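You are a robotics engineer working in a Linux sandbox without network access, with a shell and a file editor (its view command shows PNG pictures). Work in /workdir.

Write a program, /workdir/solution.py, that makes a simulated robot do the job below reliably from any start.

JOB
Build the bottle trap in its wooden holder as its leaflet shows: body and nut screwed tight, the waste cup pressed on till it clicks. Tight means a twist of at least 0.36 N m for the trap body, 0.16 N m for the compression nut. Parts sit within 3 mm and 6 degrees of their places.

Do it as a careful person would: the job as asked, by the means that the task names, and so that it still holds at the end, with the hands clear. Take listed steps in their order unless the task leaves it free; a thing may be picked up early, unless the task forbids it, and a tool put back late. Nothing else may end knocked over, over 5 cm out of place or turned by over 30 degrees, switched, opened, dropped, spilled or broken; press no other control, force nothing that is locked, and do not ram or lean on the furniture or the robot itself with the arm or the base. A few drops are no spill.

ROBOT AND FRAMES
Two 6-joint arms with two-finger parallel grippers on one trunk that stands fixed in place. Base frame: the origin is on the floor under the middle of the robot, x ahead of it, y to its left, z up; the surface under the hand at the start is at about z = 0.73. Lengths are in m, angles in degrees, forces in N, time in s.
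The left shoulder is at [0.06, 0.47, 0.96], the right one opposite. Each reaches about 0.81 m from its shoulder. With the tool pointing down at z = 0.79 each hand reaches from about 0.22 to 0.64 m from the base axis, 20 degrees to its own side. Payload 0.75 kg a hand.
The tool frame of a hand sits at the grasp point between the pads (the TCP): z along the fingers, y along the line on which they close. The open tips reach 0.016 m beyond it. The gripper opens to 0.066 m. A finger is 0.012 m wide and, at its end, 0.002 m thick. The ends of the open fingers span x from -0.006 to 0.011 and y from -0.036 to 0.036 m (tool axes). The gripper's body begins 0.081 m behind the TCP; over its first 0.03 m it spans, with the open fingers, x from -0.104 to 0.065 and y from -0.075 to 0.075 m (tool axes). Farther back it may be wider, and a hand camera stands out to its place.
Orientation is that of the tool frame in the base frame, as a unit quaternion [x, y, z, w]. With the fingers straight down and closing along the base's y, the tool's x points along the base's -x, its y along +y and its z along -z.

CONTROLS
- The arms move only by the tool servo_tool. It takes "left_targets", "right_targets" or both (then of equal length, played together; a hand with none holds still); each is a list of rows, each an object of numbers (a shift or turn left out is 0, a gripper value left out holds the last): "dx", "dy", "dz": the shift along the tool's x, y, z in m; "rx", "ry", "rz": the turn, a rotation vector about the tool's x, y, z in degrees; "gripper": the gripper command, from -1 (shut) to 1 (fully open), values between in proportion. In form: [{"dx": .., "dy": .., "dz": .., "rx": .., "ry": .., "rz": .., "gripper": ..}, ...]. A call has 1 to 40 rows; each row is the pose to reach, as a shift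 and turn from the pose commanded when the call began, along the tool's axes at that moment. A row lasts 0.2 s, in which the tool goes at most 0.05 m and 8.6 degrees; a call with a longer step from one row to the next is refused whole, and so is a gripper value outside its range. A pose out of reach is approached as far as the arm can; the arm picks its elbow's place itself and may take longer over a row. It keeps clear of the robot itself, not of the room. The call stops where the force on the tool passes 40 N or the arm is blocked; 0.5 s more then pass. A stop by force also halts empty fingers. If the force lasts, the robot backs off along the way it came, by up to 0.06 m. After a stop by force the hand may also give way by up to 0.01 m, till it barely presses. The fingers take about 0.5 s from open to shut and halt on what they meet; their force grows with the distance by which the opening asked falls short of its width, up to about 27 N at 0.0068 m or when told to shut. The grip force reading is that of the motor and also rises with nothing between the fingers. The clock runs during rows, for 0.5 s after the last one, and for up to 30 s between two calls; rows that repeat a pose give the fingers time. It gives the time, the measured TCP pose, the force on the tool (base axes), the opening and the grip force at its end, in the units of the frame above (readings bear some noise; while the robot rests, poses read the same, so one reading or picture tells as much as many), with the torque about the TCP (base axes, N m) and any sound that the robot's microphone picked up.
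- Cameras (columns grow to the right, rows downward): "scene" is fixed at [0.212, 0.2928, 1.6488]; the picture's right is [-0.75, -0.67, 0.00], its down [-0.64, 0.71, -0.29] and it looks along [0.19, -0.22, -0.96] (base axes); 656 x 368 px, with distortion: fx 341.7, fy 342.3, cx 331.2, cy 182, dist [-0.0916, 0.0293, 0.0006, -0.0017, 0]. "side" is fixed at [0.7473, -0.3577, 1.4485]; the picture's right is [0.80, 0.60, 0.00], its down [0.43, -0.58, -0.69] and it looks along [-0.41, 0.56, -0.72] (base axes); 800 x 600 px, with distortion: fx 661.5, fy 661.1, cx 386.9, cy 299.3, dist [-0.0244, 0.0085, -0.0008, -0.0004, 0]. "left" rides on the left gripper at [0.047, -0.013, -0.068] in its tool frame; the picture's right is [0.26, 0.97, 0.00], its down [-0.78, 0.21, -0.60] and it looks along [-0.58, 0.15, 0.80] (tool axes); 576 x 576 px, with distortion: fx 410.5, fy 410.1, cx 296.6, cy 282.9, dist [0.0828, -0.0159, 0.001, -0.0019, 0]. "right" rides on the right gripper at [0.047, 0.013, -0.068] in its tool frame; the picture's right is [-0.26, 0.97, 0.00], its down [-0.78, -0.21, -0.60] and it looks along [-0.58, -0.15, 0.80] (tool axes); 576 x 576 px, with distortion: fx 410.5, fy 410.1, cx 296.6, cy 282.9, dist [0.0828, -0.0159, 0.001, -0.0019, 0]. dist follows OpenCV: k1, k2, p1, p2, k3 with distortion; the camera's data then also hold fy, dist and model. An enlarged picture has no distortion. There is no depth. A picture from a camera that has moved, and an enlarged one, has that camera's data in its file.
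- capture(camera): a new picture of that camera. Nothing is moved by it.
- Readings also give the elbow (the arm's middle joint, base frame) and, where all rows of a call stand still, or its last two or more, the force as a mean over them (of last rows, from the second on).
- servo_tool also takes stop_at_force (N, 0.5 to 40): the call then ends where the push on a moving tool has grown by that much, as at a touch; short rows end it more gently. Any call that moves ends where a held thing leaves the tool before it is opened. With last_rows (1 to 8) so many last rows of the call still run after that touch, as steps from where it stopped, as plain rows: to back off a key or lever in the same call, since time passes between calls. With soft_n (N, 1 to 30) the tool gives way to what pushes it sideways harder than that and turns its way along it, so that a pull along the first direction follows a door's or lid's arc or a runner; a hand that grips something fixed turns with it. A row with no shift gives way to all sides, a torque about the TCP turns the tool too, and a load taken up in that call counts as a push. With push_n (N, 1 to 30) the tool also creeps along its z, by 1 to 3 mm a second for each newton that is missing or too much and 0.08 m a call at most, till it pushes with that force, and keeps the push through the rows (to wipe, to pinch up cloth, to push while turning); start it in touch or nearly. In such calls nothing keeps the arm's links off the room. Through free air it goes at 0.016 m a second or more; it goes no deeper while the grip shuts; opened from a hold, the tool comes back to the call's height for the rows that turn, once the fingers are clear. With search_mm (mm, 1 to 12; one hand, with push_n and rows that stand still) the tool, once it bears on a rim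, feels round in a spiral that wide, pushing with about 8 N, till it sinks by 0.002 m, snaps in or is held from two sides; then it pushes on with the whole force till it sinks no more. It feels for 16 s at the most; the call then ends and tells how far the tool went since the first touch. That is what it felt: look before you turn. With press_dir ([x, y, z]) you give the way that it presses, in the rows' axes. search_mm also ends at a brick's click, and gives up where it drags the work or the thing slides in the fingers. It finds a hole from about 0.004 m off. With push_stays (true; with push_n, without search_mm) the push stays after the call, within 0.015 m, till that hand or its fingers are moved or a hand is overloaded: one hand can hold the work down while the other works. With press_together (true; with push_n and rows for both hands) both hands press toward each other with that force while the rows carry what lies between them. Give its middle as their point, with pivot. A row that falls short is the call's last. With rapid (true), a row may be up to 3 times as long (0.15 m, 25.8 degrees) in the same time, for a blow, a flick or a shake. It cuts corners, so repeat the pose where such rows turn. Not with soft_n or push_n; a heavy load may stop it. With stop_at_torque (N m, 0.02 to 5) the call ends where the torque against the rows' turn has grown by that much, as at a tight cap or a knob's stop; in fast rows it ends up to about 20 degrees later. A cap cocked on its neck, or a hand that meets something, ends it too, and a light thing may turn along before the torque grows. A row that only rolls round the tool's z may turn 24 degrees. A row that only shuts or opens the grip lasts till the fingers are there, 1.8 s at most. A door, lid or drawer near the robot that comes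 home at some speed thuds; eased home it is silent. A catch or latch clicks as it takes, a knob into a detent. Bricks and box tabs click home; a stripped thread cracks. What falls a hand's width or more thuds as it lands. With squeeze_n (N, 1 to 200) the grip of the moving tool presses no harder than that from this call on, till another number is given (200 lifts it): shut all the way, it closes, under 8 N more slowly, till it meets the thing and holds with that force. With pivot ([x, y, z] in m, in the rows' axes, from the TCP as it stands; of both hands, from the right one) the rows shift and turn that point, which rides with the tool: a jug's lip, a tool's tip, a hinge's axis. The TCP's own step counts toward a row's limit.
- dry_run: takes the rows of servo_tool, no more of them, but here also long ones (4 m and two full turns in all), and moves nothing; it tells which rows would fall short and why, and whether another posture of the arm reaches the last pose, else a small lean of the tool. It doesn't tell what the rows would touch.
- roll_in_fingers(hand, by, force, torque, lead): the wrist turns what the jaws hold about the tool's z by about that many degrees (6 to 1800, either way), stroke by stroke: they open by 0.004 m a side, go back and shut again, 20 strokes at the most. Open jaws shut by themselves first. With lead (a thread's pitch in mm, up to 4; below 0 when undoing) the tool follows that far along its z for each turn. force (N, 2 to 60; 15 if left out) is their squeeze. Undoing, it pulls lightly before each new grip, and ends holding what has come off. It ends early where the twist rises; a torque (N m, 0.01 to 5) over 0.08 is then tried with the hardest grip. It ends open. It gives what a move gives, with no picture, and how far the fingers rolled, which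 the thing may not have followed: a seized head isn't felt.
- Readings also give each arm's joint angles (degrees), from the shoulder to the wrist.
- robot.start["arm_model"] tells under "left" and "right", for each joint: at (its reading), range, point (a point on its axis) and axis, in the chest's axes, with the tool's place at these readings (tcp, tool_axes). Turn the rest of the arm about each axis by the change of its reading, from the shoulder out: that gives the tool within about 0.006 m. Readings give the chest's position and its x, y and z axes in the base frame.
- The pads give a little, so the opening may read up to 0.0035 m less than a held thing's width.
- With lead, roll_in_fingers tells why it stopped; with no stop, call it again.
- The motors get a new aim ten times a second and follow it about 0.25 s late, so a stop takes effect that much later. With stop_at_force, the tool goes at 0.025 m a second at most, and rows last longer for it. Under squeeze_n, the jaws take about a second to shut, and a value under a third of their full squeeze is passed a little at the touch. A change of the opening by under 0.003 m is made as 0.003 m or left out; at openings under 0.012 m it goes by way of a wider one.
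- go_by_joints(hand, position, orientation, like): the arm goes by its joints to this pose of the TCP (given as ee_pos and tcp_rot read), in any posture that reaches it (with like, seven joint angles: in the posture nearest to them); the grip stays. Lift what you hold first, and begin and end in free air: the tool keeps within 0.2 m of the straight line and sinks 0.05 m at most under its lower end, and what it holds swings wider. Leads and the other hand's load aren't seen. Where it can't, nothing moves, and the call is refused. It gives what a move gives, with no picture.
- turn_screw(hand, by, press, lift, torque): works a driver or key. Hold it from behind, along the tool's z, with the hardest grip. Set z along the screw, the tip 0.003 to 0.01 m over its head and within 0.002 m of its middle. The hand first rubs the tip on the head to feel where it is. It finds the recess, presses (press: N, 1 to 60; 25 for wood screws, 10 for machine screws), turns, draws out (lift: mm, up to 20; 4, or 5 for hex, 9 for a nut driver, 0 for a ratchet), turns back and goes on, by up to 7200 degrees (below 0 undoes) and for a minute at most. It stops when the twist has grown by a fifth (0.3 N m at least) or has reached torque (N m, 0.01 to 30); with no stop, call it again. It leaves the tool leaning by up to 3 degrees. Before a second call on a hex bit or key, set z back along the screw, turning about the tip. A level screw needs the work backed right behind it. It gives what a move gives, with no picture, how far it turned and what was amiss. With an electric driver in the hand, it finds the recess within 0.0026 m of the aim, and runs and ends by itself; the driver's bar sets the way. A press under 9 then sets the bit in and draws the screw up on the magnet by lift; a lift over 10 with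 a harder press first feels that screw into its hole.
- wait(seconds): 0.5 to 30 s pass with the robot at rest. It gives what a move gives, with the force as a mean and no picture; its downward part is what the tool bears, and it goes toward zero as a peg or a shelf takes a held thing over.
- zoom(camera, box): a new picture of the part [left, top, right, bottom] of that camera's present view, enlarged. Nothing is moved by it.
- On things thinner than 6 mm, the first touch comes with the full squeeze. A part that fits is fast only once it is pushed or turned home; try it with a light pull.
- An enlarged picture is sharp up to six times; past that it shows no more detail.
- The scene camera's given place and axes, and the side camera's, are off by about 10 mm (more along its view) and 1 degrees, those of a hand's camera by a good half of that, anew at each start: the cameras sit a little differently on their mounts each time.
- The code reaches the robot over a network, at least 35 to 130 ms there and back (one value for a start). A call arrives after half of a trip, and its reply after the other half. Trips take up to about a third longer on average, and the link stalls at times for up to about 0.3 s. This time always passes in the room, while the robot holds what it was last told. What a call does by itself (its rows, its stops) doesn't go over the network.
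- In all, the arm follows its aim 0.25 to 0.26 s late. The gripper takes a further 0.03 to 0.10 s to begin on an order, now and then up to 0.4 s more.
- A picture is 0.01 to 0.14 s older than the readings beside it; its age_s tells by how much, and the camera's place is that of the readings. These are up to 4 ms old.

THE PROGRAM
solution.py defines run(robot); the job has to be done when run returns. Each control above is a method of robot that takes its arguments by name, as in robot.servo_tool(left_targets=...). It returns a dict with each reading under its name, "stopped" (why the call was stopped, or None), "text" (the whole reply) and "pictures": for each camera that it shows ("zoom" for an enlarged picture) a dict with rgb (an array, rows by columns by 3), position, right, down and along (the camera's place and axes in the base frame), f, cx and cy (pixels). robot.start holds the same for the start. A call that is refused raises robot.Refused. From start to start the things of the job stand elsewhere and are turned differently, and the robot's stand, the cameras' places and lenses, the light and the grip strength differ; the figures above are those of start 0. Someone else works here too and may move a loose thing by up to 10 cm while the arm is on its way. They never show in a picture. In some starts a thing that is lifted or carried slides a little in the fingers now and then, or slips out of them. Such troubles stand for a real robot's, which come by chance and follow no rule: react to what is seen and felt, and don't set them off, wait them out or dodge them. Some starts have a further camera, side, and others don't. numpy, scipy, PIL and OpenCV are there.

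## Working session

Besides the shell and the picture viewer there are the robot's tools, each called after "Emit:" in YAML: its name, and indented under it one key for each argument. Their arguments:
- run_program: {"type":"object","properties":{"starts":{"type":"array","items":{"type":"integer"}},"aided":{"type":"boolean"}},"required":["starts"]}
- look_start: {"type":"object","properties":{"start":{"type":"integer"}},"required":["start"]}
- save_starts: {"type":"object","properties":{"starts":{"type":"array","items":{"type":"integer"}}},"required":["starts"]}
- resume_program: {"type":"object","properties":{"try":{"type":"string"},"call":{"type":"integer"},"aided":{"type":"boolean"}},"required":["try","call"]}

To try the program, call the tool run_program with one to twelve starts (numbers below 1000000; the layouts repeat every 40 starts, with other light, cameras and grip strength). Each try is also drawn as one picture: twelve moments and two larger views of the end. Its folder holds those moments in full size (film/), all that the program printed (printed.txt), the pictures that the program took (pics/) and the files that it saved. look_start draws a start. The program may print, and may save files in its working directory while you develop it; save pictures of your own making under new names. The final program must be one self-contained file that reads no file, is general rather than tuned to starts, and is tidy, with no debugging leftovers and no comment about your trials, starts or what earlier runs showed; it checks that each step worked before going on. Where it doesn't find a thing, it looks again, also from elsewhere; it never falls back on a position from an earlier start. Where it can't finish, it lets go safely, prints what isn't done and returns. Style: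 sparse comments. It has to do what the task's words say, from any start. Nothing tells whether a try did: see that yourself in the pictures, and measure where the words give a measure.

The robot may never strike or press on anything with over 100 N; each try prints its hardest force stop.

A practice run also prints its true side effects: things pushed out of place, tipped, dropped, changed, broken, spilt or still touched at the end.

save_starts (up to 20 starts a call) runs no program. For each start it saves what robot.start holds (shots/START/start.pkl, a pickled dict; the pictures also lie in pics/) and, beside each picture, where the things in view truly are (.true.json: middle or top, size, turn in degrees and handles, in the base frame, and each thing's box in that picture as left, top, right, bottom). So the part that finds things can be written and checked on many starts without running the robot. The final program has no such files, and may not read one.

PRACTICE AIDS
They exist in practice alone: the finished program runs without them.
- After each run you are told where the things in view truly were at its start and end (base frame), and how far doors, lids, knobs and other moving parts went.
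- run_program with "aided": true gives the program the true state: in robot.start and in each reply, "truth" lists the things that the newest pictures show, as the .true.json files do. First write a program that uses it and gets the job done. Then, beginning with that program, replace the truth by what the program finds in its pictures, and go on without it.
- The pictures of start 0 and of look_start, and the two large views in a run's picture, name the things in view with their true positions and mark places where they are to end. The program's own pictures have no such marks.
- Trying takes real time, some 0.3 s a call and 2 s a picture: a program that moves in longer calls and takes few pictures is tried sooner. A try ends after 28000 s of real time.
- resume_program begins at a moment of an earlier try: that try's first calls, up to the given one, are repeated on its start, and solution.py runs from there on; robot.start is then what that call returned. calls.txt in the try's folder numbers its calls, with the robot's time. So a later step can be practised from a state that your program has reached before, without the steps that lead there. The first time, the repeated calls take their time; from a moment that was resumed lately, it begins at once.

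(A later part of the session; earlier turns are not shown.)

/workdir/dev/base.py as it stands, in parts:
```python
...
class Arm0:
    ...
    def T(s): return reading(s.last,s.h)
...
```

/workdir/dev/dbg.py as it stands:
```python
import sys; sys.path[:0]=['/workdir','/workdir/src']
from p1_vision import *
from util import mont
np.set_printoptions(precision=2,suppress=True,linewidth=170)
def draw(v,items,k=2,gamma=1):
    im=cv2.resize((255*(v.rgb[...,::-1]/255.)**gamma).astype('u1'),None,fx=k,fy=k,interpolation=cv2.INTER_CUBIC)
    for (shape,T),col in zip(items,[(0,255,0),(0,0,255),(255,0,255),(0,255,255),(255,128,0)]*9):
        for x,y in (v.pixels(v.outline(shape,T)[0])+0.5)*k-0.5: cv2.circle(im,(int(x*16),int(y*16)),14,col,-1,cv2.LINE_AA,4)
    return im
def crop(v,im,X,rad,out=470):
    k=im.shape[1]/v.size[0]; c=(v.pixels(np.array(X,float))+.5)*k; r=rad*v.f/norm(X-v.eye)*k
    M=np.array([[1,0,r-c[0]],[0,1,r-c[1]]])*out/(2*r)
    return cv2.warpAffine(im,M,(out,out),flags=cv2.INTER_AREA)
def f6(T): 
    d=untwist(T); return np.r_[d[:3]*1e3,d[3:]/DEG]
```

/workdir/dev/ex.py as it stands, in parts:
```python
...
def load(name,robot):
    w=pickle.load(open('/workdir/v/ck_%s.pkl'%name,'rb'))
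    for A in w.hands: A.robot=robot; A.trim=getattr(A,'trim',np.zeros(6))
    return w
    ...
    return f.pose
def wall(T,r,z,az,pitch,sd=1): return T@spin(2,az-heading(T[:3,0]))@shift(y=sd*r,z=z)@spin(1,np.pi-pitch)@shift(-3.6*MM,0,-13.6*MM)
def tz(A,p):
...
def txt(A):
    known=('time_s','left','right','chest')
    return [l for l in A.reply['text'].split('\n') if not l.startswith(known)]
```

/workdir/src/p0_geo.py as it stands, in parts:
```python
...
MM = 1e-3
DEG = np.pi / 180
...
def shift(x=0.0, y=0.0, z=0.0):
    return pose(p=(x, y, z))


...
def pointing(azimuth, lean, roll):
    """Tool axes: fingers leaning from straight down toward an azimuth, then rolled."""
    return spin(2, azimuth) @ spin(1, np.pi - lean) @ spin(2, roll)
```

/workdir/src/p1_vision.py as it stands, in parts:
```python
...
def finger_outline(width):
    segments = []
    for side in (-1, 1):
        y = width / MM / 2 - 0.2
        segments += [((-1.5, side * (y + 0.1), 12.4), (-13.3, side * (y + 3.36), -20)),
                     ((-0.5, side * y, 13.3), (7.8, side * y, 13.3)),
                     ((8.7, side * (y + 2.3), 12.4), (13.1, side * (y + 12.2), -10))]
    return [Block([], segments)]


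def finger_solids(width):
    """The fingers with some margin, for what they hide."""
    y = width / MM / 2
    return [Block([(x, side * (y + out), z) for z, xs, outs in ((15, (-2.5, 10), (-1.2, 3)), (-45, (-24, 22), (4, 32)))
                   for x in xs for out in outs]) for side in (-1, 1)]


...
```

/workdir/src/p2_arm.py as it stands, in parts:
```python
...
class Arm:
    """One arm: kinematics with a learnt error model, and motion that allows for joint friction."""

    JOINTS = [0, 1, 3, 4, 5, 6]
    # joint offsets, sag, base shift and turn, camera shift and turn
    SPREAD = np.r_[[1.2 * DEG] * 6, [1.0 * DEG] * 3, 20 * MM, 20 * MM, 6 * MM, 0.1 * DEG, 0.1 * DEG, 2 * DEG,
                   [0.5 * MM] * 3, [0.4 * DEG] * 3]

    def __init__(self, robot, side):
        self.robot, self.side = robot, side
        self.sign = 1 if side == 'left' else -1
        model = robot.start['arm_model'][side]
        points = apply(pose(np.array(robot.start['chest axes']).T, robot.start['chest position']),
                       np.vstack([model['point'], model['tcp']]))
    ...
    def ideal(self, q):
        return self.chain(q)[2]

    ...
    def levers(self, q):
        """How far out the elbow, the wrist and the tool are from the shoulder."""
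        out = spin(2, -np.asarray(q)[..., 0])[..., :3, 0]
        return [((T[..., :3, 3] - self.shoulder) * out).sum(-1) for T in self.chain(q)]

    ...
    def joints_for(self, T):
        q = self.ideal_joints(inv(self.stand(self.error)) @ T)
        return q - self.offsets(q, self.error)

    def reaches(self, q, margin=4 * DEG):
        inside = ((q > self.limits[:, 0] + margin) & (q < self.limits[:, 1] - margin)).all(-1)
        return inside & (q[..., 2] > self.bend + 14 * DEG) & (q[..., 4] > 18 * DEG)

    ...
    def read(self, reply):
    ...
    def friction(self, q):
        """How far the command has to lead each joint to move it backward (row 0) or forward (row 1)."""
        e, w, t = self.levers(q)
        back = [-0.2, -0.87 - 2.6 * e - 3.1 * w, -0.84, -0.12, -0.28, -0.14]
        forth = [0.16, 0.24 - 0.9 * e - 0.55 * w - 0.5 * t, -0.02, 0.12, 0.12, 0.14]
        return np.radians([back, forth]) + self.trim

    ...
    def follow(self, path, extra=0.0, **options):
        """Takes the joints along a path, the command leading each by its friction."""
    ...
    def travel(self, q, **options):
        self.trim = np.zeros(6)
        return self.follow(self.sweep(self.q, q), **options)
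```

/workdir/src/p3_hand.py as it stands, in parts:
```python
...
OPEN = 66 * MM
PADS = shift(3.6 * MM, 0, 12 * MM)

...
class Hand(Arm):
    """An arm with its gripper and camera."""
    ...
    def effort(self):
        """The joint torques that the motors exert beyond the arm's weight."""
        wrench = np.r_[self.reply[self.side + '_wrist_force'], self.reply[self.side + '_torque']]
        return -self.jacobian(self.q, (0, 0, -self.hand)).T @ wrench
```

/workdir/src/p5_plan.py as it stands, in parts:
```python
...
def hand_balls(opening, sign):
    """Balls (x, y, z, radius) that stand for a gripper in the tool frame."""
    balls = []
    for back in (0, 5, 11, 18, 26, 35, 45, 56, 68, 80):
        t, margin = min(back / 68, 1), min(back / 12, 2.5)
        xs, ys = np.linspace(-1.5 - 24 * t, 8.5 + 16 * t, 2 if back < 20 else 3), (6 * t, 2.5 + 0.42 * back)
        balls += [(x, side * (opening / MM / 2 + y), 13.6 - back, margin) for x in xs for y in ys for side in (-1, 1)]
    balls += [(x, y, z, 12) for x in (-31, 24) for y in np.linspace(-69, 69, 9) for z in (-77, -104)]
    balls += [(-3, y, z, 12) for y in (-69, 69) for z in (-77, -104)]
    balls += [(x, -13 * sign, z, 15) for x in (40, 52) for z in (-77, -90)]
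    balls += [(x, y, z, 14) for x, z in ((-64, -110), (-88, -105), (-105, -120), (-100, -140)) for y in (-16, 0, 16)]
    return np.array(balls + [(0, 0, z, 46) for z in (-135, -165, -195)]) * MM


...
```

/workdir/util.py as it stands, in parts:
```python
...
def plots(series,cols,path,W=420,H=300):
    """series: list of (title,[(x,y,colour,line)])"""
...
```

```bash
cd /workdir && python - <<'EOF'
import re
s=open('src/p1_vision.py').read()
s=s.replace("""        segments += [((-1.5, side * (y + 0.1), 12.4), (-13.3, side * (y + 3.36), -20)),
                     ((-0.5, side * y, 13.3), (7.8, side * y, 13.3)),
                     ((8.7, side * (y + 2.3), 12.4), (13.1, side * (y + 12.2), -10))]""",
"""        segments += [((-1.5, side * (y + 0.1), 15.1), (-13.3, side * (y + 3.36), -17.3)),
                     ((-0.5, side * y, 16), (7.8, side * y, 16)),
                     ((8.7, side * (y + 2.3), 15.1), (13.1, side * (y + 12.2), -7.3))]""")
s=s.replace("((15, (-2.5, 10), (-1.2, 3)), (-45, (-24, 22), (4, 32)))","((18, (-2.5, 10), (-1.2, 3)), (-42, (-24, 22), (4, 32)))")
open('src/p1_vision.py','w').write(s)
s=open('src/p3_hand.py').read()
s=s.replace("PADS = shift(3.6 * MM, 0, 12 * MM)","PADS = shift(3.6 * MM, 0, 14.7 * MM)")
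open('src/p3_hand.py','w').write(s)
s=open('src/p5_plan.py').read()
s=s.replace("13.6 - back","16.3 - back")
open('src/p5_plan.py','w').write(s)
s=open('src/p2_arm.py').read()
s=s.replace("[1.2 * DEG] * 6, [1.0 * DEG] * 3,","np.array([0.5, 0.5, 0.5, 3, 1.5, 1]) * DEG, [0.3 * DEG] * 3,")
open('src/p2_arm.py','w').write(s)
EOF
sed -i 's/-13.6\*MM/-16.3*MM/' dev/ex.py
cat > solution.py <<'EOF'
import sys; sys.path[:0]=['/workdir/dev','/workdir/src']
from ex import *
from p5_plan import *
def park(A): return A.joints_for(shift(.2,.66*A.sign,1.05)@pointing(55*DEG*A.sign,0,0))
def run(robot):
    A=Hand(robot,'left'); B=Hand(robot,'right')
    B.travel(park(B)); A.travel(park(A))
    print('res',(A.aim-A.q)/DEG,A.friction(A.q)/DEG)
    for q in ([49.29,10.2,110.86,1.01,44.39,10.51],[27.86,18.29,132.46,144.88,50.28,15.59]):
        A.travel(np.array(q)*DEG); print(A.q/DEG,txt(A))
    # joint limit, out of reach
    A.travel(np.array([30,0,90,0,60,0])*DEG); print(A.q/DEG,txt(A))
    A.travel(np.array([30,0,90,0,135,0])*DEG); print(A.q/DEG,txt(A),A.reply['stopped'],A.reply.keys())
    A.travel(np.array([30,0,90,0,60,0])*DEG); print(A.q/DEG,txt(A))
    A.travel(np.array([100,20,140,0,30,0])*DEG); print(A.q/DEG,txt(A),A.reply['stopped'])
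    for k in range(3):
        q=np.array([30+5*k,5*k,90,0,60,0])*DEG; T=A.ideal(q)
        A.read(robot.go_by_joints(hand='left',position=T[:3,3].tolist(),orientation=Rotation.from_matrix(T[:3,:3]).as_quat().tolist())); print('gbj',(q-A.q)/DEG,A.friction(A.q)/DEG,txt(A))
EOF
```

```text
(no output)
```

Emit:
run_program:
  starts: [0]

```text
start 0: the program ran to its end; ended at 40 s after 11 calls; force stops 0; side effects: none; picture: runs/035_start0/film.png
truly, at the start (base frame, m): trap bowl middle [0.604, 0.145, 0.76], turned -52.0 degrees; bowl seal middle [0.323, 0.187, 0.746], turned -105.0 degrees; inlet tube middle [0.454, -0.108, 0.782], turned 43.0 degrees; tube seal middle [0.302, 0.109, 0.747], turned -105.0 degrees; basket strainer middle [0.411, 0.327, 0.744], turned 158.0 degrees; trap body middle [0.558, 0.31, 0.756], turned 165.0 degrees; compression nut middle [0.421, 0.006, 0.742], turned 73.0 degrees; waste cup middle [0.334, -0.065, 0.749], turned 102.0 degrees; soap tank middle [0.31, 0.41, 0.753], turned -90.0 degrees; drip dish middle [0.395, 0.41, 0.738], turned -90.0 degrees; bristle head middle [0.49, 0.41, 0.749], turned -90.0 degrees; tube stand middle [0.525, -0.035, 0.747], turned -90.0 degrees; tank cap middle [0.565, 0.41, 0.739], turned -90.0 degrees; seal rest middle [0.314, 0.153, 0.737], turned -15.0 degrees
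truly, at the end (base frame, m): trap bowl middle [0.604, 0.145, 0.76], turned -52.0 degrees; bowl seal middle [0.323, 0.187, 0.746], turned -105.0 degrees; inlet tube middle [0.454, -0.108, 0.782], turned 43.0 degrees; tube seal middle [0.302, 0.109, 0.747], turned -105.0 degrees; basket strainer middle [0.411, 0.327, 0.744], turned 158.0 degrees; trap body middle [0.558, 0.31, 0.756], turned 165.0 degrees; compression nut middle [0.421, 0.006, 0.742], turned 73.0 degrees; waste cup middle [0.334, -0.065, 0.749], turned 102.0 degrees; seal rest middle [0.314, 0.153, 0.737], turned -15.0 degrees; tube stand middle [0.525, -0.035, 0.747], turned -90.0 degrees; bristle head middle [0.49, 0.41, 0.749], turned -90.0 degrees; drip dish middle [0.395, 0.41, 0.738], turned -90.0 degrees; soap tank middle [0.31, 0.41, 0.753], turned -90.0 degrees; plate divider middle [0.375, -0.48, 0.778], turned -90.0 degrees; tank cap middle [0.565, 0.41, 0.739], turned -90.0 degrees; plate divider middle [0.415, -0.48, 0.778], turned -90.0 degrees
res [-0.39 -1.69  0.6   0.69 -0.15 -0.46] [[-0.2  -1.44 -0.84 -0.12 -0.28 -0.14]
 [ 0.16  0.05 -0.02  0.12  0.12  0.14]]
[ 49.36  10.19 110.99   1.41  44.45  10.59] []
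[ 27.8   18.9  132.46 144.61  50.45  15.44] []
[30.06  0.44 90.07  0.07 60.18  0.2 ] []
[ 29.99   0.07  89.71  -0.03 125.17  -0.07] [] None dict_keys(['stopped', 'text', 'time_s', 'left_ee_pos', 'left_tcp_rot', 'left_wrist_force', 'left_torque', 'left_grip_width', 'left_gripper_force', 'left_joint angles', 'left_elbow', 'left hand out of reach, approached as far as the arm can', 'right_ee_pos', 'right_tcp_rot', 'right_wrist_force', 'right_torque', 'right_grip_width', 'right_gripper_force', 'right_joint angles', 'right_elbow', "left joints allow a turn about the tool's z of", 'chest position', 'chest axes', 'pictures'])
[29.55 -0.01 90.28  0.43 50.77 -0.32] []
[ 68.46  18.52 114.36  -8.56  31.65   1.94] [] None
gbj [-0.19 -2.1  -0.84 -0.01  0.08  0.06] [[-0.2  -2.2  -0.84 -0.12 -0.28 -0.14]
 [ 0.16 -0.26 -0.02  0.12  0.12  0.14]] []
gbj [ 0.31  0.02 -0.69 -0.12 -0.05  0.1 ] [[-0.2  -2.28 -0.84 -0.12 -0.28 -0.14]
 [ 0.16 -0.28 -0.02  0.12  0.12  0.14]] []
gbj [ 0.3   0.18 -0.66 -0.11  0.17  0.09] [[-0.2  -2.41 -0.84 -0.12 -0.28 -0.14]
 [ 0.16 -0.32 -0.02  0.12  0.12  0.14]] []
```

```bash
cd /workdir && cat > solution.py <<'EOF'
import sys; sys.path[:0]=['/workdir/dev','/workdir/src']
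from ex import *
from p5_plan import *
def park(A): return A.joints_for(shift(.2,.66*A.sign,1.05)@pointing(55*DEG*A.sign,0,0))
def sync(A):
    T=A.ideal(A.aim); like=np.insert(A.q*A.mirror,2,0)/DEG
    A.read(A.robot.go_by_joints(hand=A.side,position=T[:3,3].tolist(),orientation=Rotation.from_matrix(T[:3,:3]).as_quat().tolist(),like=like.tolist()))
def run(robot):
    hands=[Hand(robot,s) for s in ('left','right')]
    for A in hands:
        q=A.q.copy(); t=A.reply['time_s']; sync(A); print('sync',(A.q-q)/DEG,A.reply['time_s']-t)
    for A in hands: A.travel(park(A))
    rng=np.random.default_rng(1); D={}
    for A in hands:
        data=[]
        for k in range(14):
            while 1:
                T=shift(rng.uniform(.28,.62),A.sign*rng.uniform(-.1,.3),rng.uniform(.93,.98))@pointing(rng.uniform(-3,3),rng.uniform(0,.9),rng.uniform(-3,3))
                q=A.joints_for(T)
                if A.reaches(q,12*DEG) and abs(q[3])<100*DEG and q[4]>30*DEG and q[2]>A.bend+25*DEG: break
            A.travel(q)
            for j in range(4):
                way=rng.choice([-1,1],6); size=np.array([1,1,1,2,2,2])*DEG*rng.uniform(.5,2); q0=A.q.copy()
                A.follow(A.q+way*size*np.linspace(0,1,3)[1:,None])
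                data.append((A.q.copy(),A.aim.copy(),way,A.q-q0,A.effort()))
                if any(k.startswith(A.side+' hand') for k in A.reply): print(A.reply['text']); sync(A)
        A.travel(park(A)); D[A.side]=data
    pickle.dump((D,robot.start),open('fr.pkl','wb'))
EOF
```

```text
(no output)
```

Emit:
run_program:
  starts: [0,1,2,3]

```text
start 0: the program ran to its end; ended at 356 s after 149 calls; force stops 0; side effects: none; picture: runs/036_start0/film.png
truly, at the start (base frame, m): trap bowl middle [0.604, 0.145, 0.76], turned -52.0 degrees; bowl seal middle [0.323, 0.187, 0.746], turned -105.0 degrees; inlet tube middle [0.454, -0.108, 0.782], turned 43.0 degrees; tube seal middle [0.302, 0.109, 0.747], turned -105.0 degrees; basket strainer middle [0.411, 0.327, 0.744], turned 158.0 degrees; trap body middle [0.558, 0.31, 0.756], turned 165.0 degrees; compression nut middle [0.421, 0.006, 0.742], turned 73.0 degrees; waste cup middle [0.334, -0.065, 0.749], turned 102.0 degrees; soap tank middle [0.31, 0.41, 0.753], turned -90.0 degrees; drip dish middle [0.395, 0.41, 0.738], turned -90.0 degrees; bristle head middle [0.49, 0.41, 0.749], turned -90.0 degrees; tube stand middle [0.525, -0.035, 0.747], turned -90.0 degrees; tank cap middle [0.565, 0.41, 0.739], turned -90.0 degrees; seal rest middle [0.314, 0.153, 0.737], turned -15.0 degrees
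truly, at the end (base frame, m): trap bowl middle [0.604, 0.145, 0.76], turned -52.0 degrees; bowl seal middle [0.323, 0.187, 0.746], turned -105.0 degrees; inlet tube middle [0.454, -0.108, 0.782], turned 43.0 degrees; tube seal middle [0.302, 0.109, 0.747], turned -105.0 degrees; basket strainer middle [0.411, 0.327, 0.744], turned 158.0 degrees; trap body middle [0.558, 0.31, 0.756], turned 165.0 degrees; compression nut middle [0.421, 0.006, 0.742], turned 73.0 degrees; waste cup middle [0.334, -0.065, 0.749], turned 102.0 degrees; plate divider middle [0.375, -0.48, 0.778], turned -90.0 degrees; green tea towel middle [0.401, 0.759, 0.754], its own corners [[0.395, 0.777, 0.733], [0.489, 0.649, 0.745], [0.32, 0.684, 0.733], [0.361, 0.892, 0.733]], 23% lying open; plate divider middle [0.415, -0.48, 0.778], turned -90.0 degrees; soap tank middle [0.31, 0.41, 0.753], turned -90.0 degrees; plate divider middle [0.455, -0.48, 0.778], turned -90.0 degrees; plate divider middle [0.495, -0.48, 0.778], turned -90.0 degrees; divider block middle [0.455, -0.48, 0.741], turned -90.0 degrees; drip dish middle [0.395, 0.41, 0.738], turned -90.0 degrees
sync [-0.01 -0.01 -0.01  0.05 -0.01 -0.01] 0.8
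sync [ 0.01 -0.02  0.06  0.   -0.03  0.  ] 1.6

start 1: the program ran to its end; ended at 356 s after 149 calls; force stops 0; side effects: none; picture: runs/036_start1/film.png
truly, at the start (base frame, m): trap bowl middle [0.607, -0.085, 0.76], turned -13.0 degrees; bowl seal middle [0.347, -0.005, 0.746], turned -80.0 degrees; inlet tube middle [0.395, -0.231, 0.782], turned 7.0 degrees; tube seal middle [0.361, -0.084, 0.747], turned -80.0 degrees; basket strainer middle [0.367, 0.097, 0.744], turned 102.0 degrees; trap body middle [0.595, 0.13, 0.756], turned 166.0 degrees; compression nut middle [0.478, 0.092, 0.742], turned 161.0 degrees; waste cup middle [0.582, -0.261, 0.749], turned 91.0 degrees; seal rest middle [0.353, -0.04, 0.737], turned 10.0 degrees; tube stand middle [0.575, -0.185, 0.747], turned -90.0 degrees; soap tank middle [0.36, 0.26, 0.753], turned -90.0 degrees; drip dish middle [0.445, 0.26, 0.738], turned -90.0 degrees
truly, at the end (base frame, m): trap bowl middle [0.607, -0.085, 0.76], turned -13.0 degrees; bowl seal middle [0.347, -0.005, 0.746], turned -80.0 degrees; inlet tube middle [0.395, -0.231, 0.782], turned 7.0 degrees; tube seal middle [0.361, -0.084, 0.747], turned -80.0 degrees; basket strainer middle [0.367, 0.097, 0.744], turned 102.0 degrees; trap body middle [0.595, 0.13, 0.756], turned 166.0 degrees; compression nut middle [0.478, 0.092, 0.742], turned 161.0 degrees; waste cup middle [0.582, -0.261, 0.749], turned 91.0 degrees; plate divider middle [0.425, -0.63, 0.778], turned -90.0 degrees; plate divider middle [0.465, -0.63, 0.778], turned -90.0 degrees; green tea towel middle [0.451, 0.609, 0.754], its own corners [[0.445, 0.627, 0.733], [0.538, 0.499, 0.745], [0.37, 0.535, 0.733], [0.41, 0.743, 0.733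]], 23% lying open; plate divider middle [0.505, -0.63, 0.778], turned -90.0 degrees; divider block middle [0.505, -0.63, 0.741], turned -90.0 degrees; plate divider middle [0.545, -0.63, 0.778], turned -90.0 degrees
sync [-0.01  0.01 -0.01  0.03 -0.11 -0.  ] 0.8
sync [ 0.   -0.03  0.02 -0.04 -0.01  0.  ] 1.5

start 2: the program ran to its end; ended at 356 s after 149 calls; force stops 0; side effects: none; picture: runs/036_start2/film.png
truly, at the start (base frame, m): trap bowl middle [0.469, 0.104, 0.76], turned -84.0 degrees; bowl seal middle [0.312, -0.067, 0.746], turned -117.0 degrees; inlet tube middle [0.26, -0.242, 0.782], turned -134.0 degrees; tube seal middle [0.276, -0.138, 0.747], turned -117.0 degrees; basket strainer middle [0.376, 0.105, 0.744], turned -47.0 degrees; trap body middle [0.602, 0.01, 0.756], turned -52.0 degrees; compression nut middle [0.619, -0.271, 0.742], turned 116.0 degrees; waste cup middle [0.511, -0.13, 0.749], turned -3.0 degrees; soap tank middle [0.31, 0.21, 0.753], turned -90.0 degrees; drip dish middle [0.395, 0.21, 0.738], turned -90.0 degrees; seal rest middle [0.296, -0.098, 0.737], turned -27.0 degrees; bristle head middle [0.49, 0.21, 0.749], turned -90.0 degrees; tube stand middle [0.525, -0.235, 0.747], turned -90.0 degrees; tank cap middle [0.565, 0.21, 0.739], turned -90.0 degrees
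truly, at the end (base frame, m): trap bowl middle [0.469, 0.104, 0.76], turned -84.0 degrees; bowl seal middle [0.312, -0.067, 0.746], turned -117.0 degrees; inlet tube middle [0.26, -0.242, 0.782], turned -134.0 degrees; tube seal middle [0.276, -0.138, 0.747], turned -117.0 degrees; basket strainer middle [0.376, 0.105, 0.744], turned -47.0 degrees; trap body middle [0.602, 0.01, 0.756], turned -52.0 degrees; compression nut middle [0.619, -0.271, 0.742], turned 116.0 degrees; waste cup middle [0.511, -0.13, 0.749], turned -3.0 degrees; plate divider middle [0.375, -0.68, 0.778], turned -90.0 degrees; plate divider middle [0.415, -0.68, 0.778], turned -90.0 degrees; plate divider middle [0.455, -0.68, 0.778], turned -90.0 degrees; green tea towel middle [0.401, 0.559, 0.754], its own corners [[0.395, 0.577, 0.733], [0.488, 0.449, 0.745], [0.32, 0.485, 0.733], [0.36, 0.693, 0.733]], 23% lying open; plate divider middle [0.495, -0.68, 0.778], turned -90.0 degrees; divider block middle [0.455, -0.68, 0.741], turned -90.0 degrees; plate divider middle [0.535, -0.68, 0.778], turned -90.0 degrees
sync [ 0.01  0.   -0.02 -0.05 -0.    0.01] 0.8
sync [ 0.01 -0.03  0.03  0.    0.03  0.  ] 1.6

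start 3: the program ran to its end; ended at 360 s after 149 calls; force stops 0; side effects: none; picture: runs/036_start3/film.png
truly, at the start (base frame, m): trap bowl middle [0.582, 0.186, 0.76], turned 3.0 degrees; bowl seal middle [0.312, -0.036, 0.746], turned -84.0 degrees; inlet tube middle [0.368, -0.077, 0.753], turned 93.0 degrees; tube seal middle [0.321, -0.116, 0.747], turned -84.0 degrees; basket strainer middle [0.397, 0.053, 0.744], turned -53.0 degrees; trap body middle [0.656, -0.016, 0.756], turned 50.0 degrees; compression nut middle [0.672, -0.255, 0.742], turned -95.0 degrees; waste cup middle [0.669, -0.127, 0.749], turned -128.0 degrees; soap tank middle [0.36, 0.26, 0.753], turned -90.0 degrees; seal rest middle [0.316, -0.071, 0.737], turned 6.0 degrees; drip dish middle [0.445, 0.26, 0.738], turned -90.0 degrees; bristle head middle [0.54, 0.26, 0.749], turned -90.0 degrees; tank cap middle [0.615, 0.26, 0.739], turned -90.0 degrees; tube stand middle [0.575, -0.185, 0.747], turned -90.0 degrees
truly, at the end (base frame, m): trap bowl middle [0.582, 0.186, 0.76], turned 3.0 degrees; bowl seal middle [0.312, -0.036, 0.746], turned -84.0 degrees; inlet tube middle [0.368, -0.077, 0.753], turned 93.0 degrees; tube seal middle [0.321, -0.116, 0.747], turned -84.0 degrees; basket strainer middle [0.397, 0.053, 0.744], turned -53.0 degrees; trap body middle [0.656, -0.016, 0.756], turned 50.0 degrees; compression nut middle [0.672, -0.255, 0.742], turned -95.0 degrees; waste cup middle [0.669, -0.127, 0.749], turned -128.0 degrees; plate divider middle [0.425, -0.63, 0.778], turned -90.0 degrees; plate divider middle [0.465, -0.63, 0.778], turned -90.0 degrees; green tea towel middle [0.451, 0.609, 0.754], its own corners [[0.445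, 0.627, 0.733], [0.539, 0.499, 0.745], [0.37, 0.534, 0.733], [0.411, 0.742, 0.733]], 23% lying open; plate divider middle [0.505, -0.63, 0.778], turned -90.0 degrees; divider block middle [0.505, -0.63, 0.741], turned -90.0 degrees; plate divider middle [0.545, -0.63, 0.778], turned -90.0 degrees
sync [ 0.02 -0.02  0.03  0.01  0.01  0.01] 0.8
sync [-0.03 -0.01  0.01  0.12  0.01 -0.01] 1.6
```

```bash
cd /workdir && cat > t12.py <<'EOF'
import sys,pickle; sys.path[:0]=['dev','src']
from ex import *
from util import plots
class R: pass
ALL=[]
for s in range(4):
    D,start=pickle.load(open(f'runs/036_start{s}/fr.pkl','rb')); r=R(); r.start=start
    for sd in D:
        A=Hand(r,sd); q,aim,way,dq,eff=(np.array(c) for c in zip(*D[sd]))
        e,w,t=A.levers(q); lead=(aim-q)/DEG
        band=np.array([A.friction(x) for x in q])/DEG
        res=lead-np.where(way>0,band[:,1],band[:,0])
        print(s,sd[0],'back',np.array([res[way[:,j]<0,j].mean() for j in range(6)]),'forth',np.array([res[way[:,j]>0,j].mean() for j in range(6)]),'sd',np.array([np.sqrt((res[way[:,j]>0,j].var()+res[way[:,j]<0,j].var())/2) for j in range(6)]))
        ALL.append((q,lead,way,e,w,t,dq,eff,res))
q,lead,way,e,w,t,dq,eff,res=(np.concatenate(c) for c in zip(*ALL))
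cols=[(0,0,0),(0,0,255),(0,160,0),(255,0,0),(200,0,200),(0,160,160),(160,160,0),(120,120,120)]
X=[lambda a:a[0][:,0],lambda a:a[3]+a[4]+a[5]*.5,lambda a:a[4]-a[3]+.6*(a[5]-a[4]),lambda a:np.sin(a[0][:,3])*np.sin(a[0][:,4]),lambda a:a[5]-a[4],lambda a:a[0][:,5]]
plots([(str(j),[(X[j](a),a[1][:,j],c) for a,c in zip(ALL,cols)]) for j in range(6)],3,'v/a.png',460,360)
for j in range(6):
  for d in (-1,1):
    m=way[:,j]*d>0; F=np.c_[np.ones(m.sum()),e[m],w[m]-e[m],t[m]-w[m]] if j in(1,2,4) else np.ones((m.sum(),1))
    c=np.linalg.lstsq(F,lead[m,j],rcond=None)[0]; print(j,d,c,'sd %.2f'%(lead[m,j]-F@c).std())
EOF
python t12.py
```

```text
0 l back [ 0.07  0.29 -0.02 -0.01 -0.02  0.  ] forth [0.01 0.23 0.06 0.11 0.13 0.1 ] sd [0.12 0.16 0.22 0.18 0.23 0.17]
0 r back [ 0.    0.34  0.14 -0.03 -0.01 -0.11] forth [-0.06  0.15  0.07  0.09  0.11 -0.01] sd [0.07 0.17 0.33 0.17 0.22 0.15]
1 l back [ 0.05  0.39 -0.13 -0.05  0.07 -0.07] forth [0.01 0.11 0.08 0.09 0.17 0.12] sd [0.08 0.13 0.18 0.17 0.22 0.16]
1 r back [ 0.03  0.22  0.21 -0.04  0.01  0.01] forth [0.03 0.18 0.12 0.05 0.13 0.03] sd [0.08 0.19 0.34 0.19 0.26 0.14]
2 l back [ 0.03  0.2  -0.03  0.03 -0.01 -0.04] forth [0.01 0.28 0.1  0.07 0.17 0.17] sd [0.1  0.17 0.25 0.17 0.23 0.19]
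2 r back [ 0.    0.21  0.2  -0.07  0.09 -0.09] forth [-0.    0.19  0.01  0.11  0.09  0.07] sd [0.11 0.17 0.3  0.15 0.19 0.18]
3 l back [-0.    0.24  0.04  0.07 -0.02 -0.1 ] forth [-0.07  0.25  0.02  0.21  0.1  -0.  ] sd [0.11 0.17 0.23 0.19 0.21 0.22]
3 r back [ 0.03  0.29 -0.09 -0.09  0.07 -0.08] forth [-0.01  0.25  0.04  0.14  0.16  0.03] sd [0.08 0.17 0.34 0.2  0.24 0.19]
0 -1 [-0.17] sd 0.09
0 1 [0.15] sd 0.11
1 -1 [-0.89 -5.08 -2.38 -1.19] sd 0.17
1 1 [ 1.13 -1.59 -3.65 -0.74] sd 0.17
2 -1 [ 0.5   1.19 -5.13  0.17] sd 0.34
2 1 [-0.31 -1.11  1.86 -0.59] sd 0.23
3 -1 [-0.15] sd 0.19
3 1 [0.23] sd 0.18
4 -1 [ 0.25  0.2  -1.85 -0.96] sd 0.23
4 1 [ 1.21  0.07 -3.3  -1.64] sd 0.21
5 -1 [-0.2] sd 0.20
5 1 [0.21] sd 0.17
```

View /workdir/v/a.png

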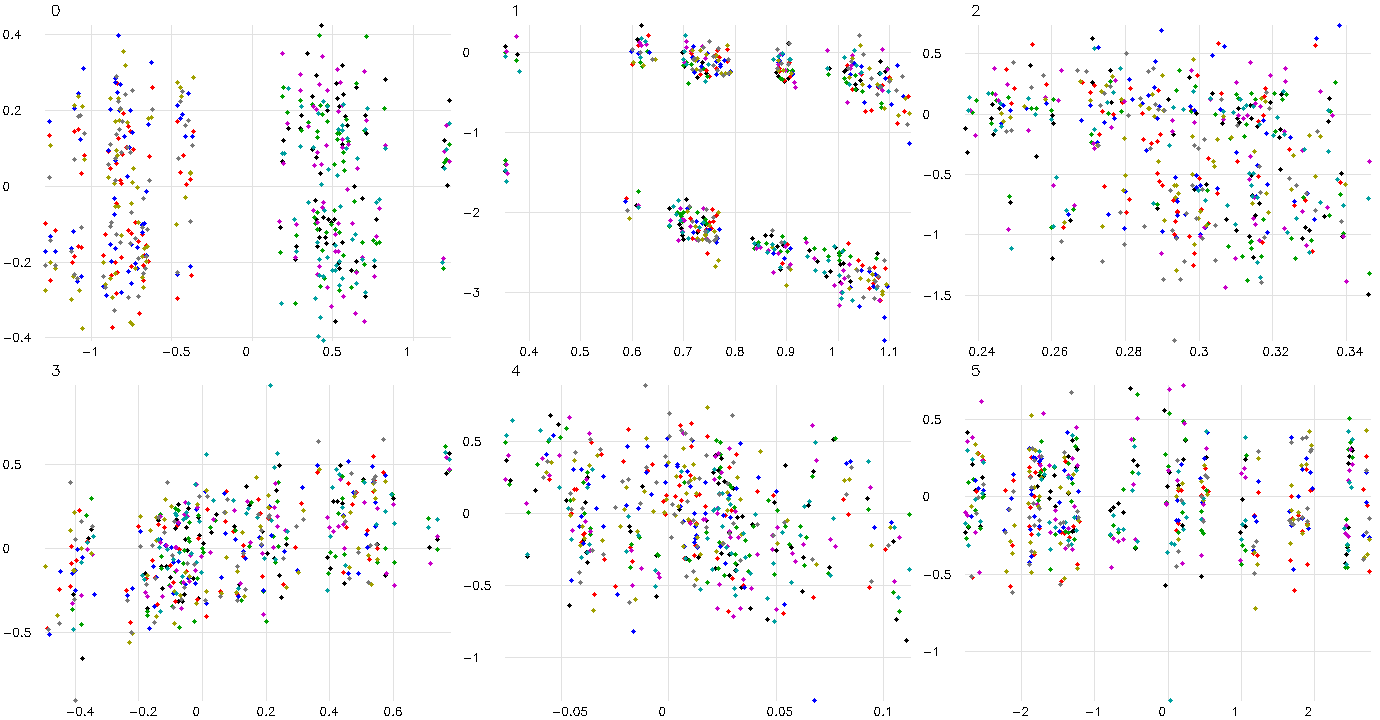

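```bash
cd /workdir && cat >> t12.py <<'EOF'
print()
p=q[:,1]+q[:,2]; s3=np.sin(p)*np.sin(q[:,3])*np.sin(q[:,4]); s4=-np.cos(p)*np.sin(q[:,4])-np.sin(p)*np.cos(q[:,3])*np.cos(q[:,4])
for j,F in ((1,np.c_[0*e+1,e,w+.3*(t-w)]),(2,np.c_[0*e+1]),(2,np.c_[0*e+1,w-e+.5*(t-w)]),(2,np.c_[0*e+1,way[:,1]]),(3,np.c_[0*e+1,s3]),(4,np.c_[0*e+1,s4]),(4,np.c_[0*e+1,s4,way[:,1],way[:,2]])):
  for d in (-1,1):
    m=way[:,j]*d>0; c=np.linalg.lstsq(F[m],lead[m,j],rcond=None)[0]; print(j,d,c,'sd %.2f'%(lead[m,j]-F[m]@c).std())
print(e.min(),e.max(),w.min(),w.max())
EOF
python t12.py | tail -16
```

```text
1 -1 [-0.59 -1.45 -3.49] sd 0.17
1 1 [ 0.91  1.07 -2.8 ] sd 0.17
2 -1 [-0.79] sd 0.35
2 1 [0.04] sd 0.24
2 -1 [-0.84  0.17] sd 0.35
2 1 [ 0.3  -0.89] sd 0.24
2 -1 [-0.79  0.02] sd 0.35
2 1 [0.04 0.01] sd 0.24
3 -1 [-0.17  0.39] sd 0.15
3 1 [0.18 0.39] sd 0.14
4 -1 [-0.25  0.25] sd 0.23
4 1 [0.25 0.37] sd 0.21
4 -1 [-0.25  0.25  0.   -0.01] sd 0.23
4 1 [ 0.25  0.39 -0.   -0.02] sd 0.21
-0.04351264194460762 0.27909620279459124 0.22812698648609514 0.5786849718639597
```

```bash
cd /workdir && python - <<'EOF'
import json,glob
f=sorted(glob.glob('shots/0/pics/*.true.json')); print(f)
d=json.load(open(f[-2])); print(d.keys())
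for k in d:
    if k!='things': print(k,d[k])
for t in d['things'][:3]: print(t)
EOF
ls start0/pics
```

```text
['shots/0/pics/000_left.true.json', 'shots/0/pics/000_right.true.json', 'shots/0/pics/000_scene.true.json', 'shots/0/pics/000_side.true.json']
dict_keys(['time_s', 'things'])
time_s 0.0
{'name': 'trap bowl', 'centre': [0.604, 0.145, 0.76], 'size': [0.058, 0.058, 0.06], 'yaw': -52.0, 'tilt': 0, 'foot_top_z': [0.73, 0.79], 'box': [253, 136, 275, 159]}
{'name': 'bowl seal', 'centre': [0.323, 0.187, 0.746], 'size': [0.059, 0.059, 0.004], 'yaw': -105.0, 'tilt': 0, 'foot_top_z': [0.744, 0.748], 'box': [317, 215, 340, 237]}
{'name': 'inlet tube', 'centre': [0.454, -0.108, 0.782], 'size': [0.04, 0.04, 0.105], 'yaw': 43.0, 'tilt': 0, 'foot_top_z': [0.73, 0.835], 'box': [356, 101, 371, 129]}
000_left.json
000_left.png
000_right.json
000_right.png
000_scene.json
000_scene.png
000_side.json
000_side.png
```

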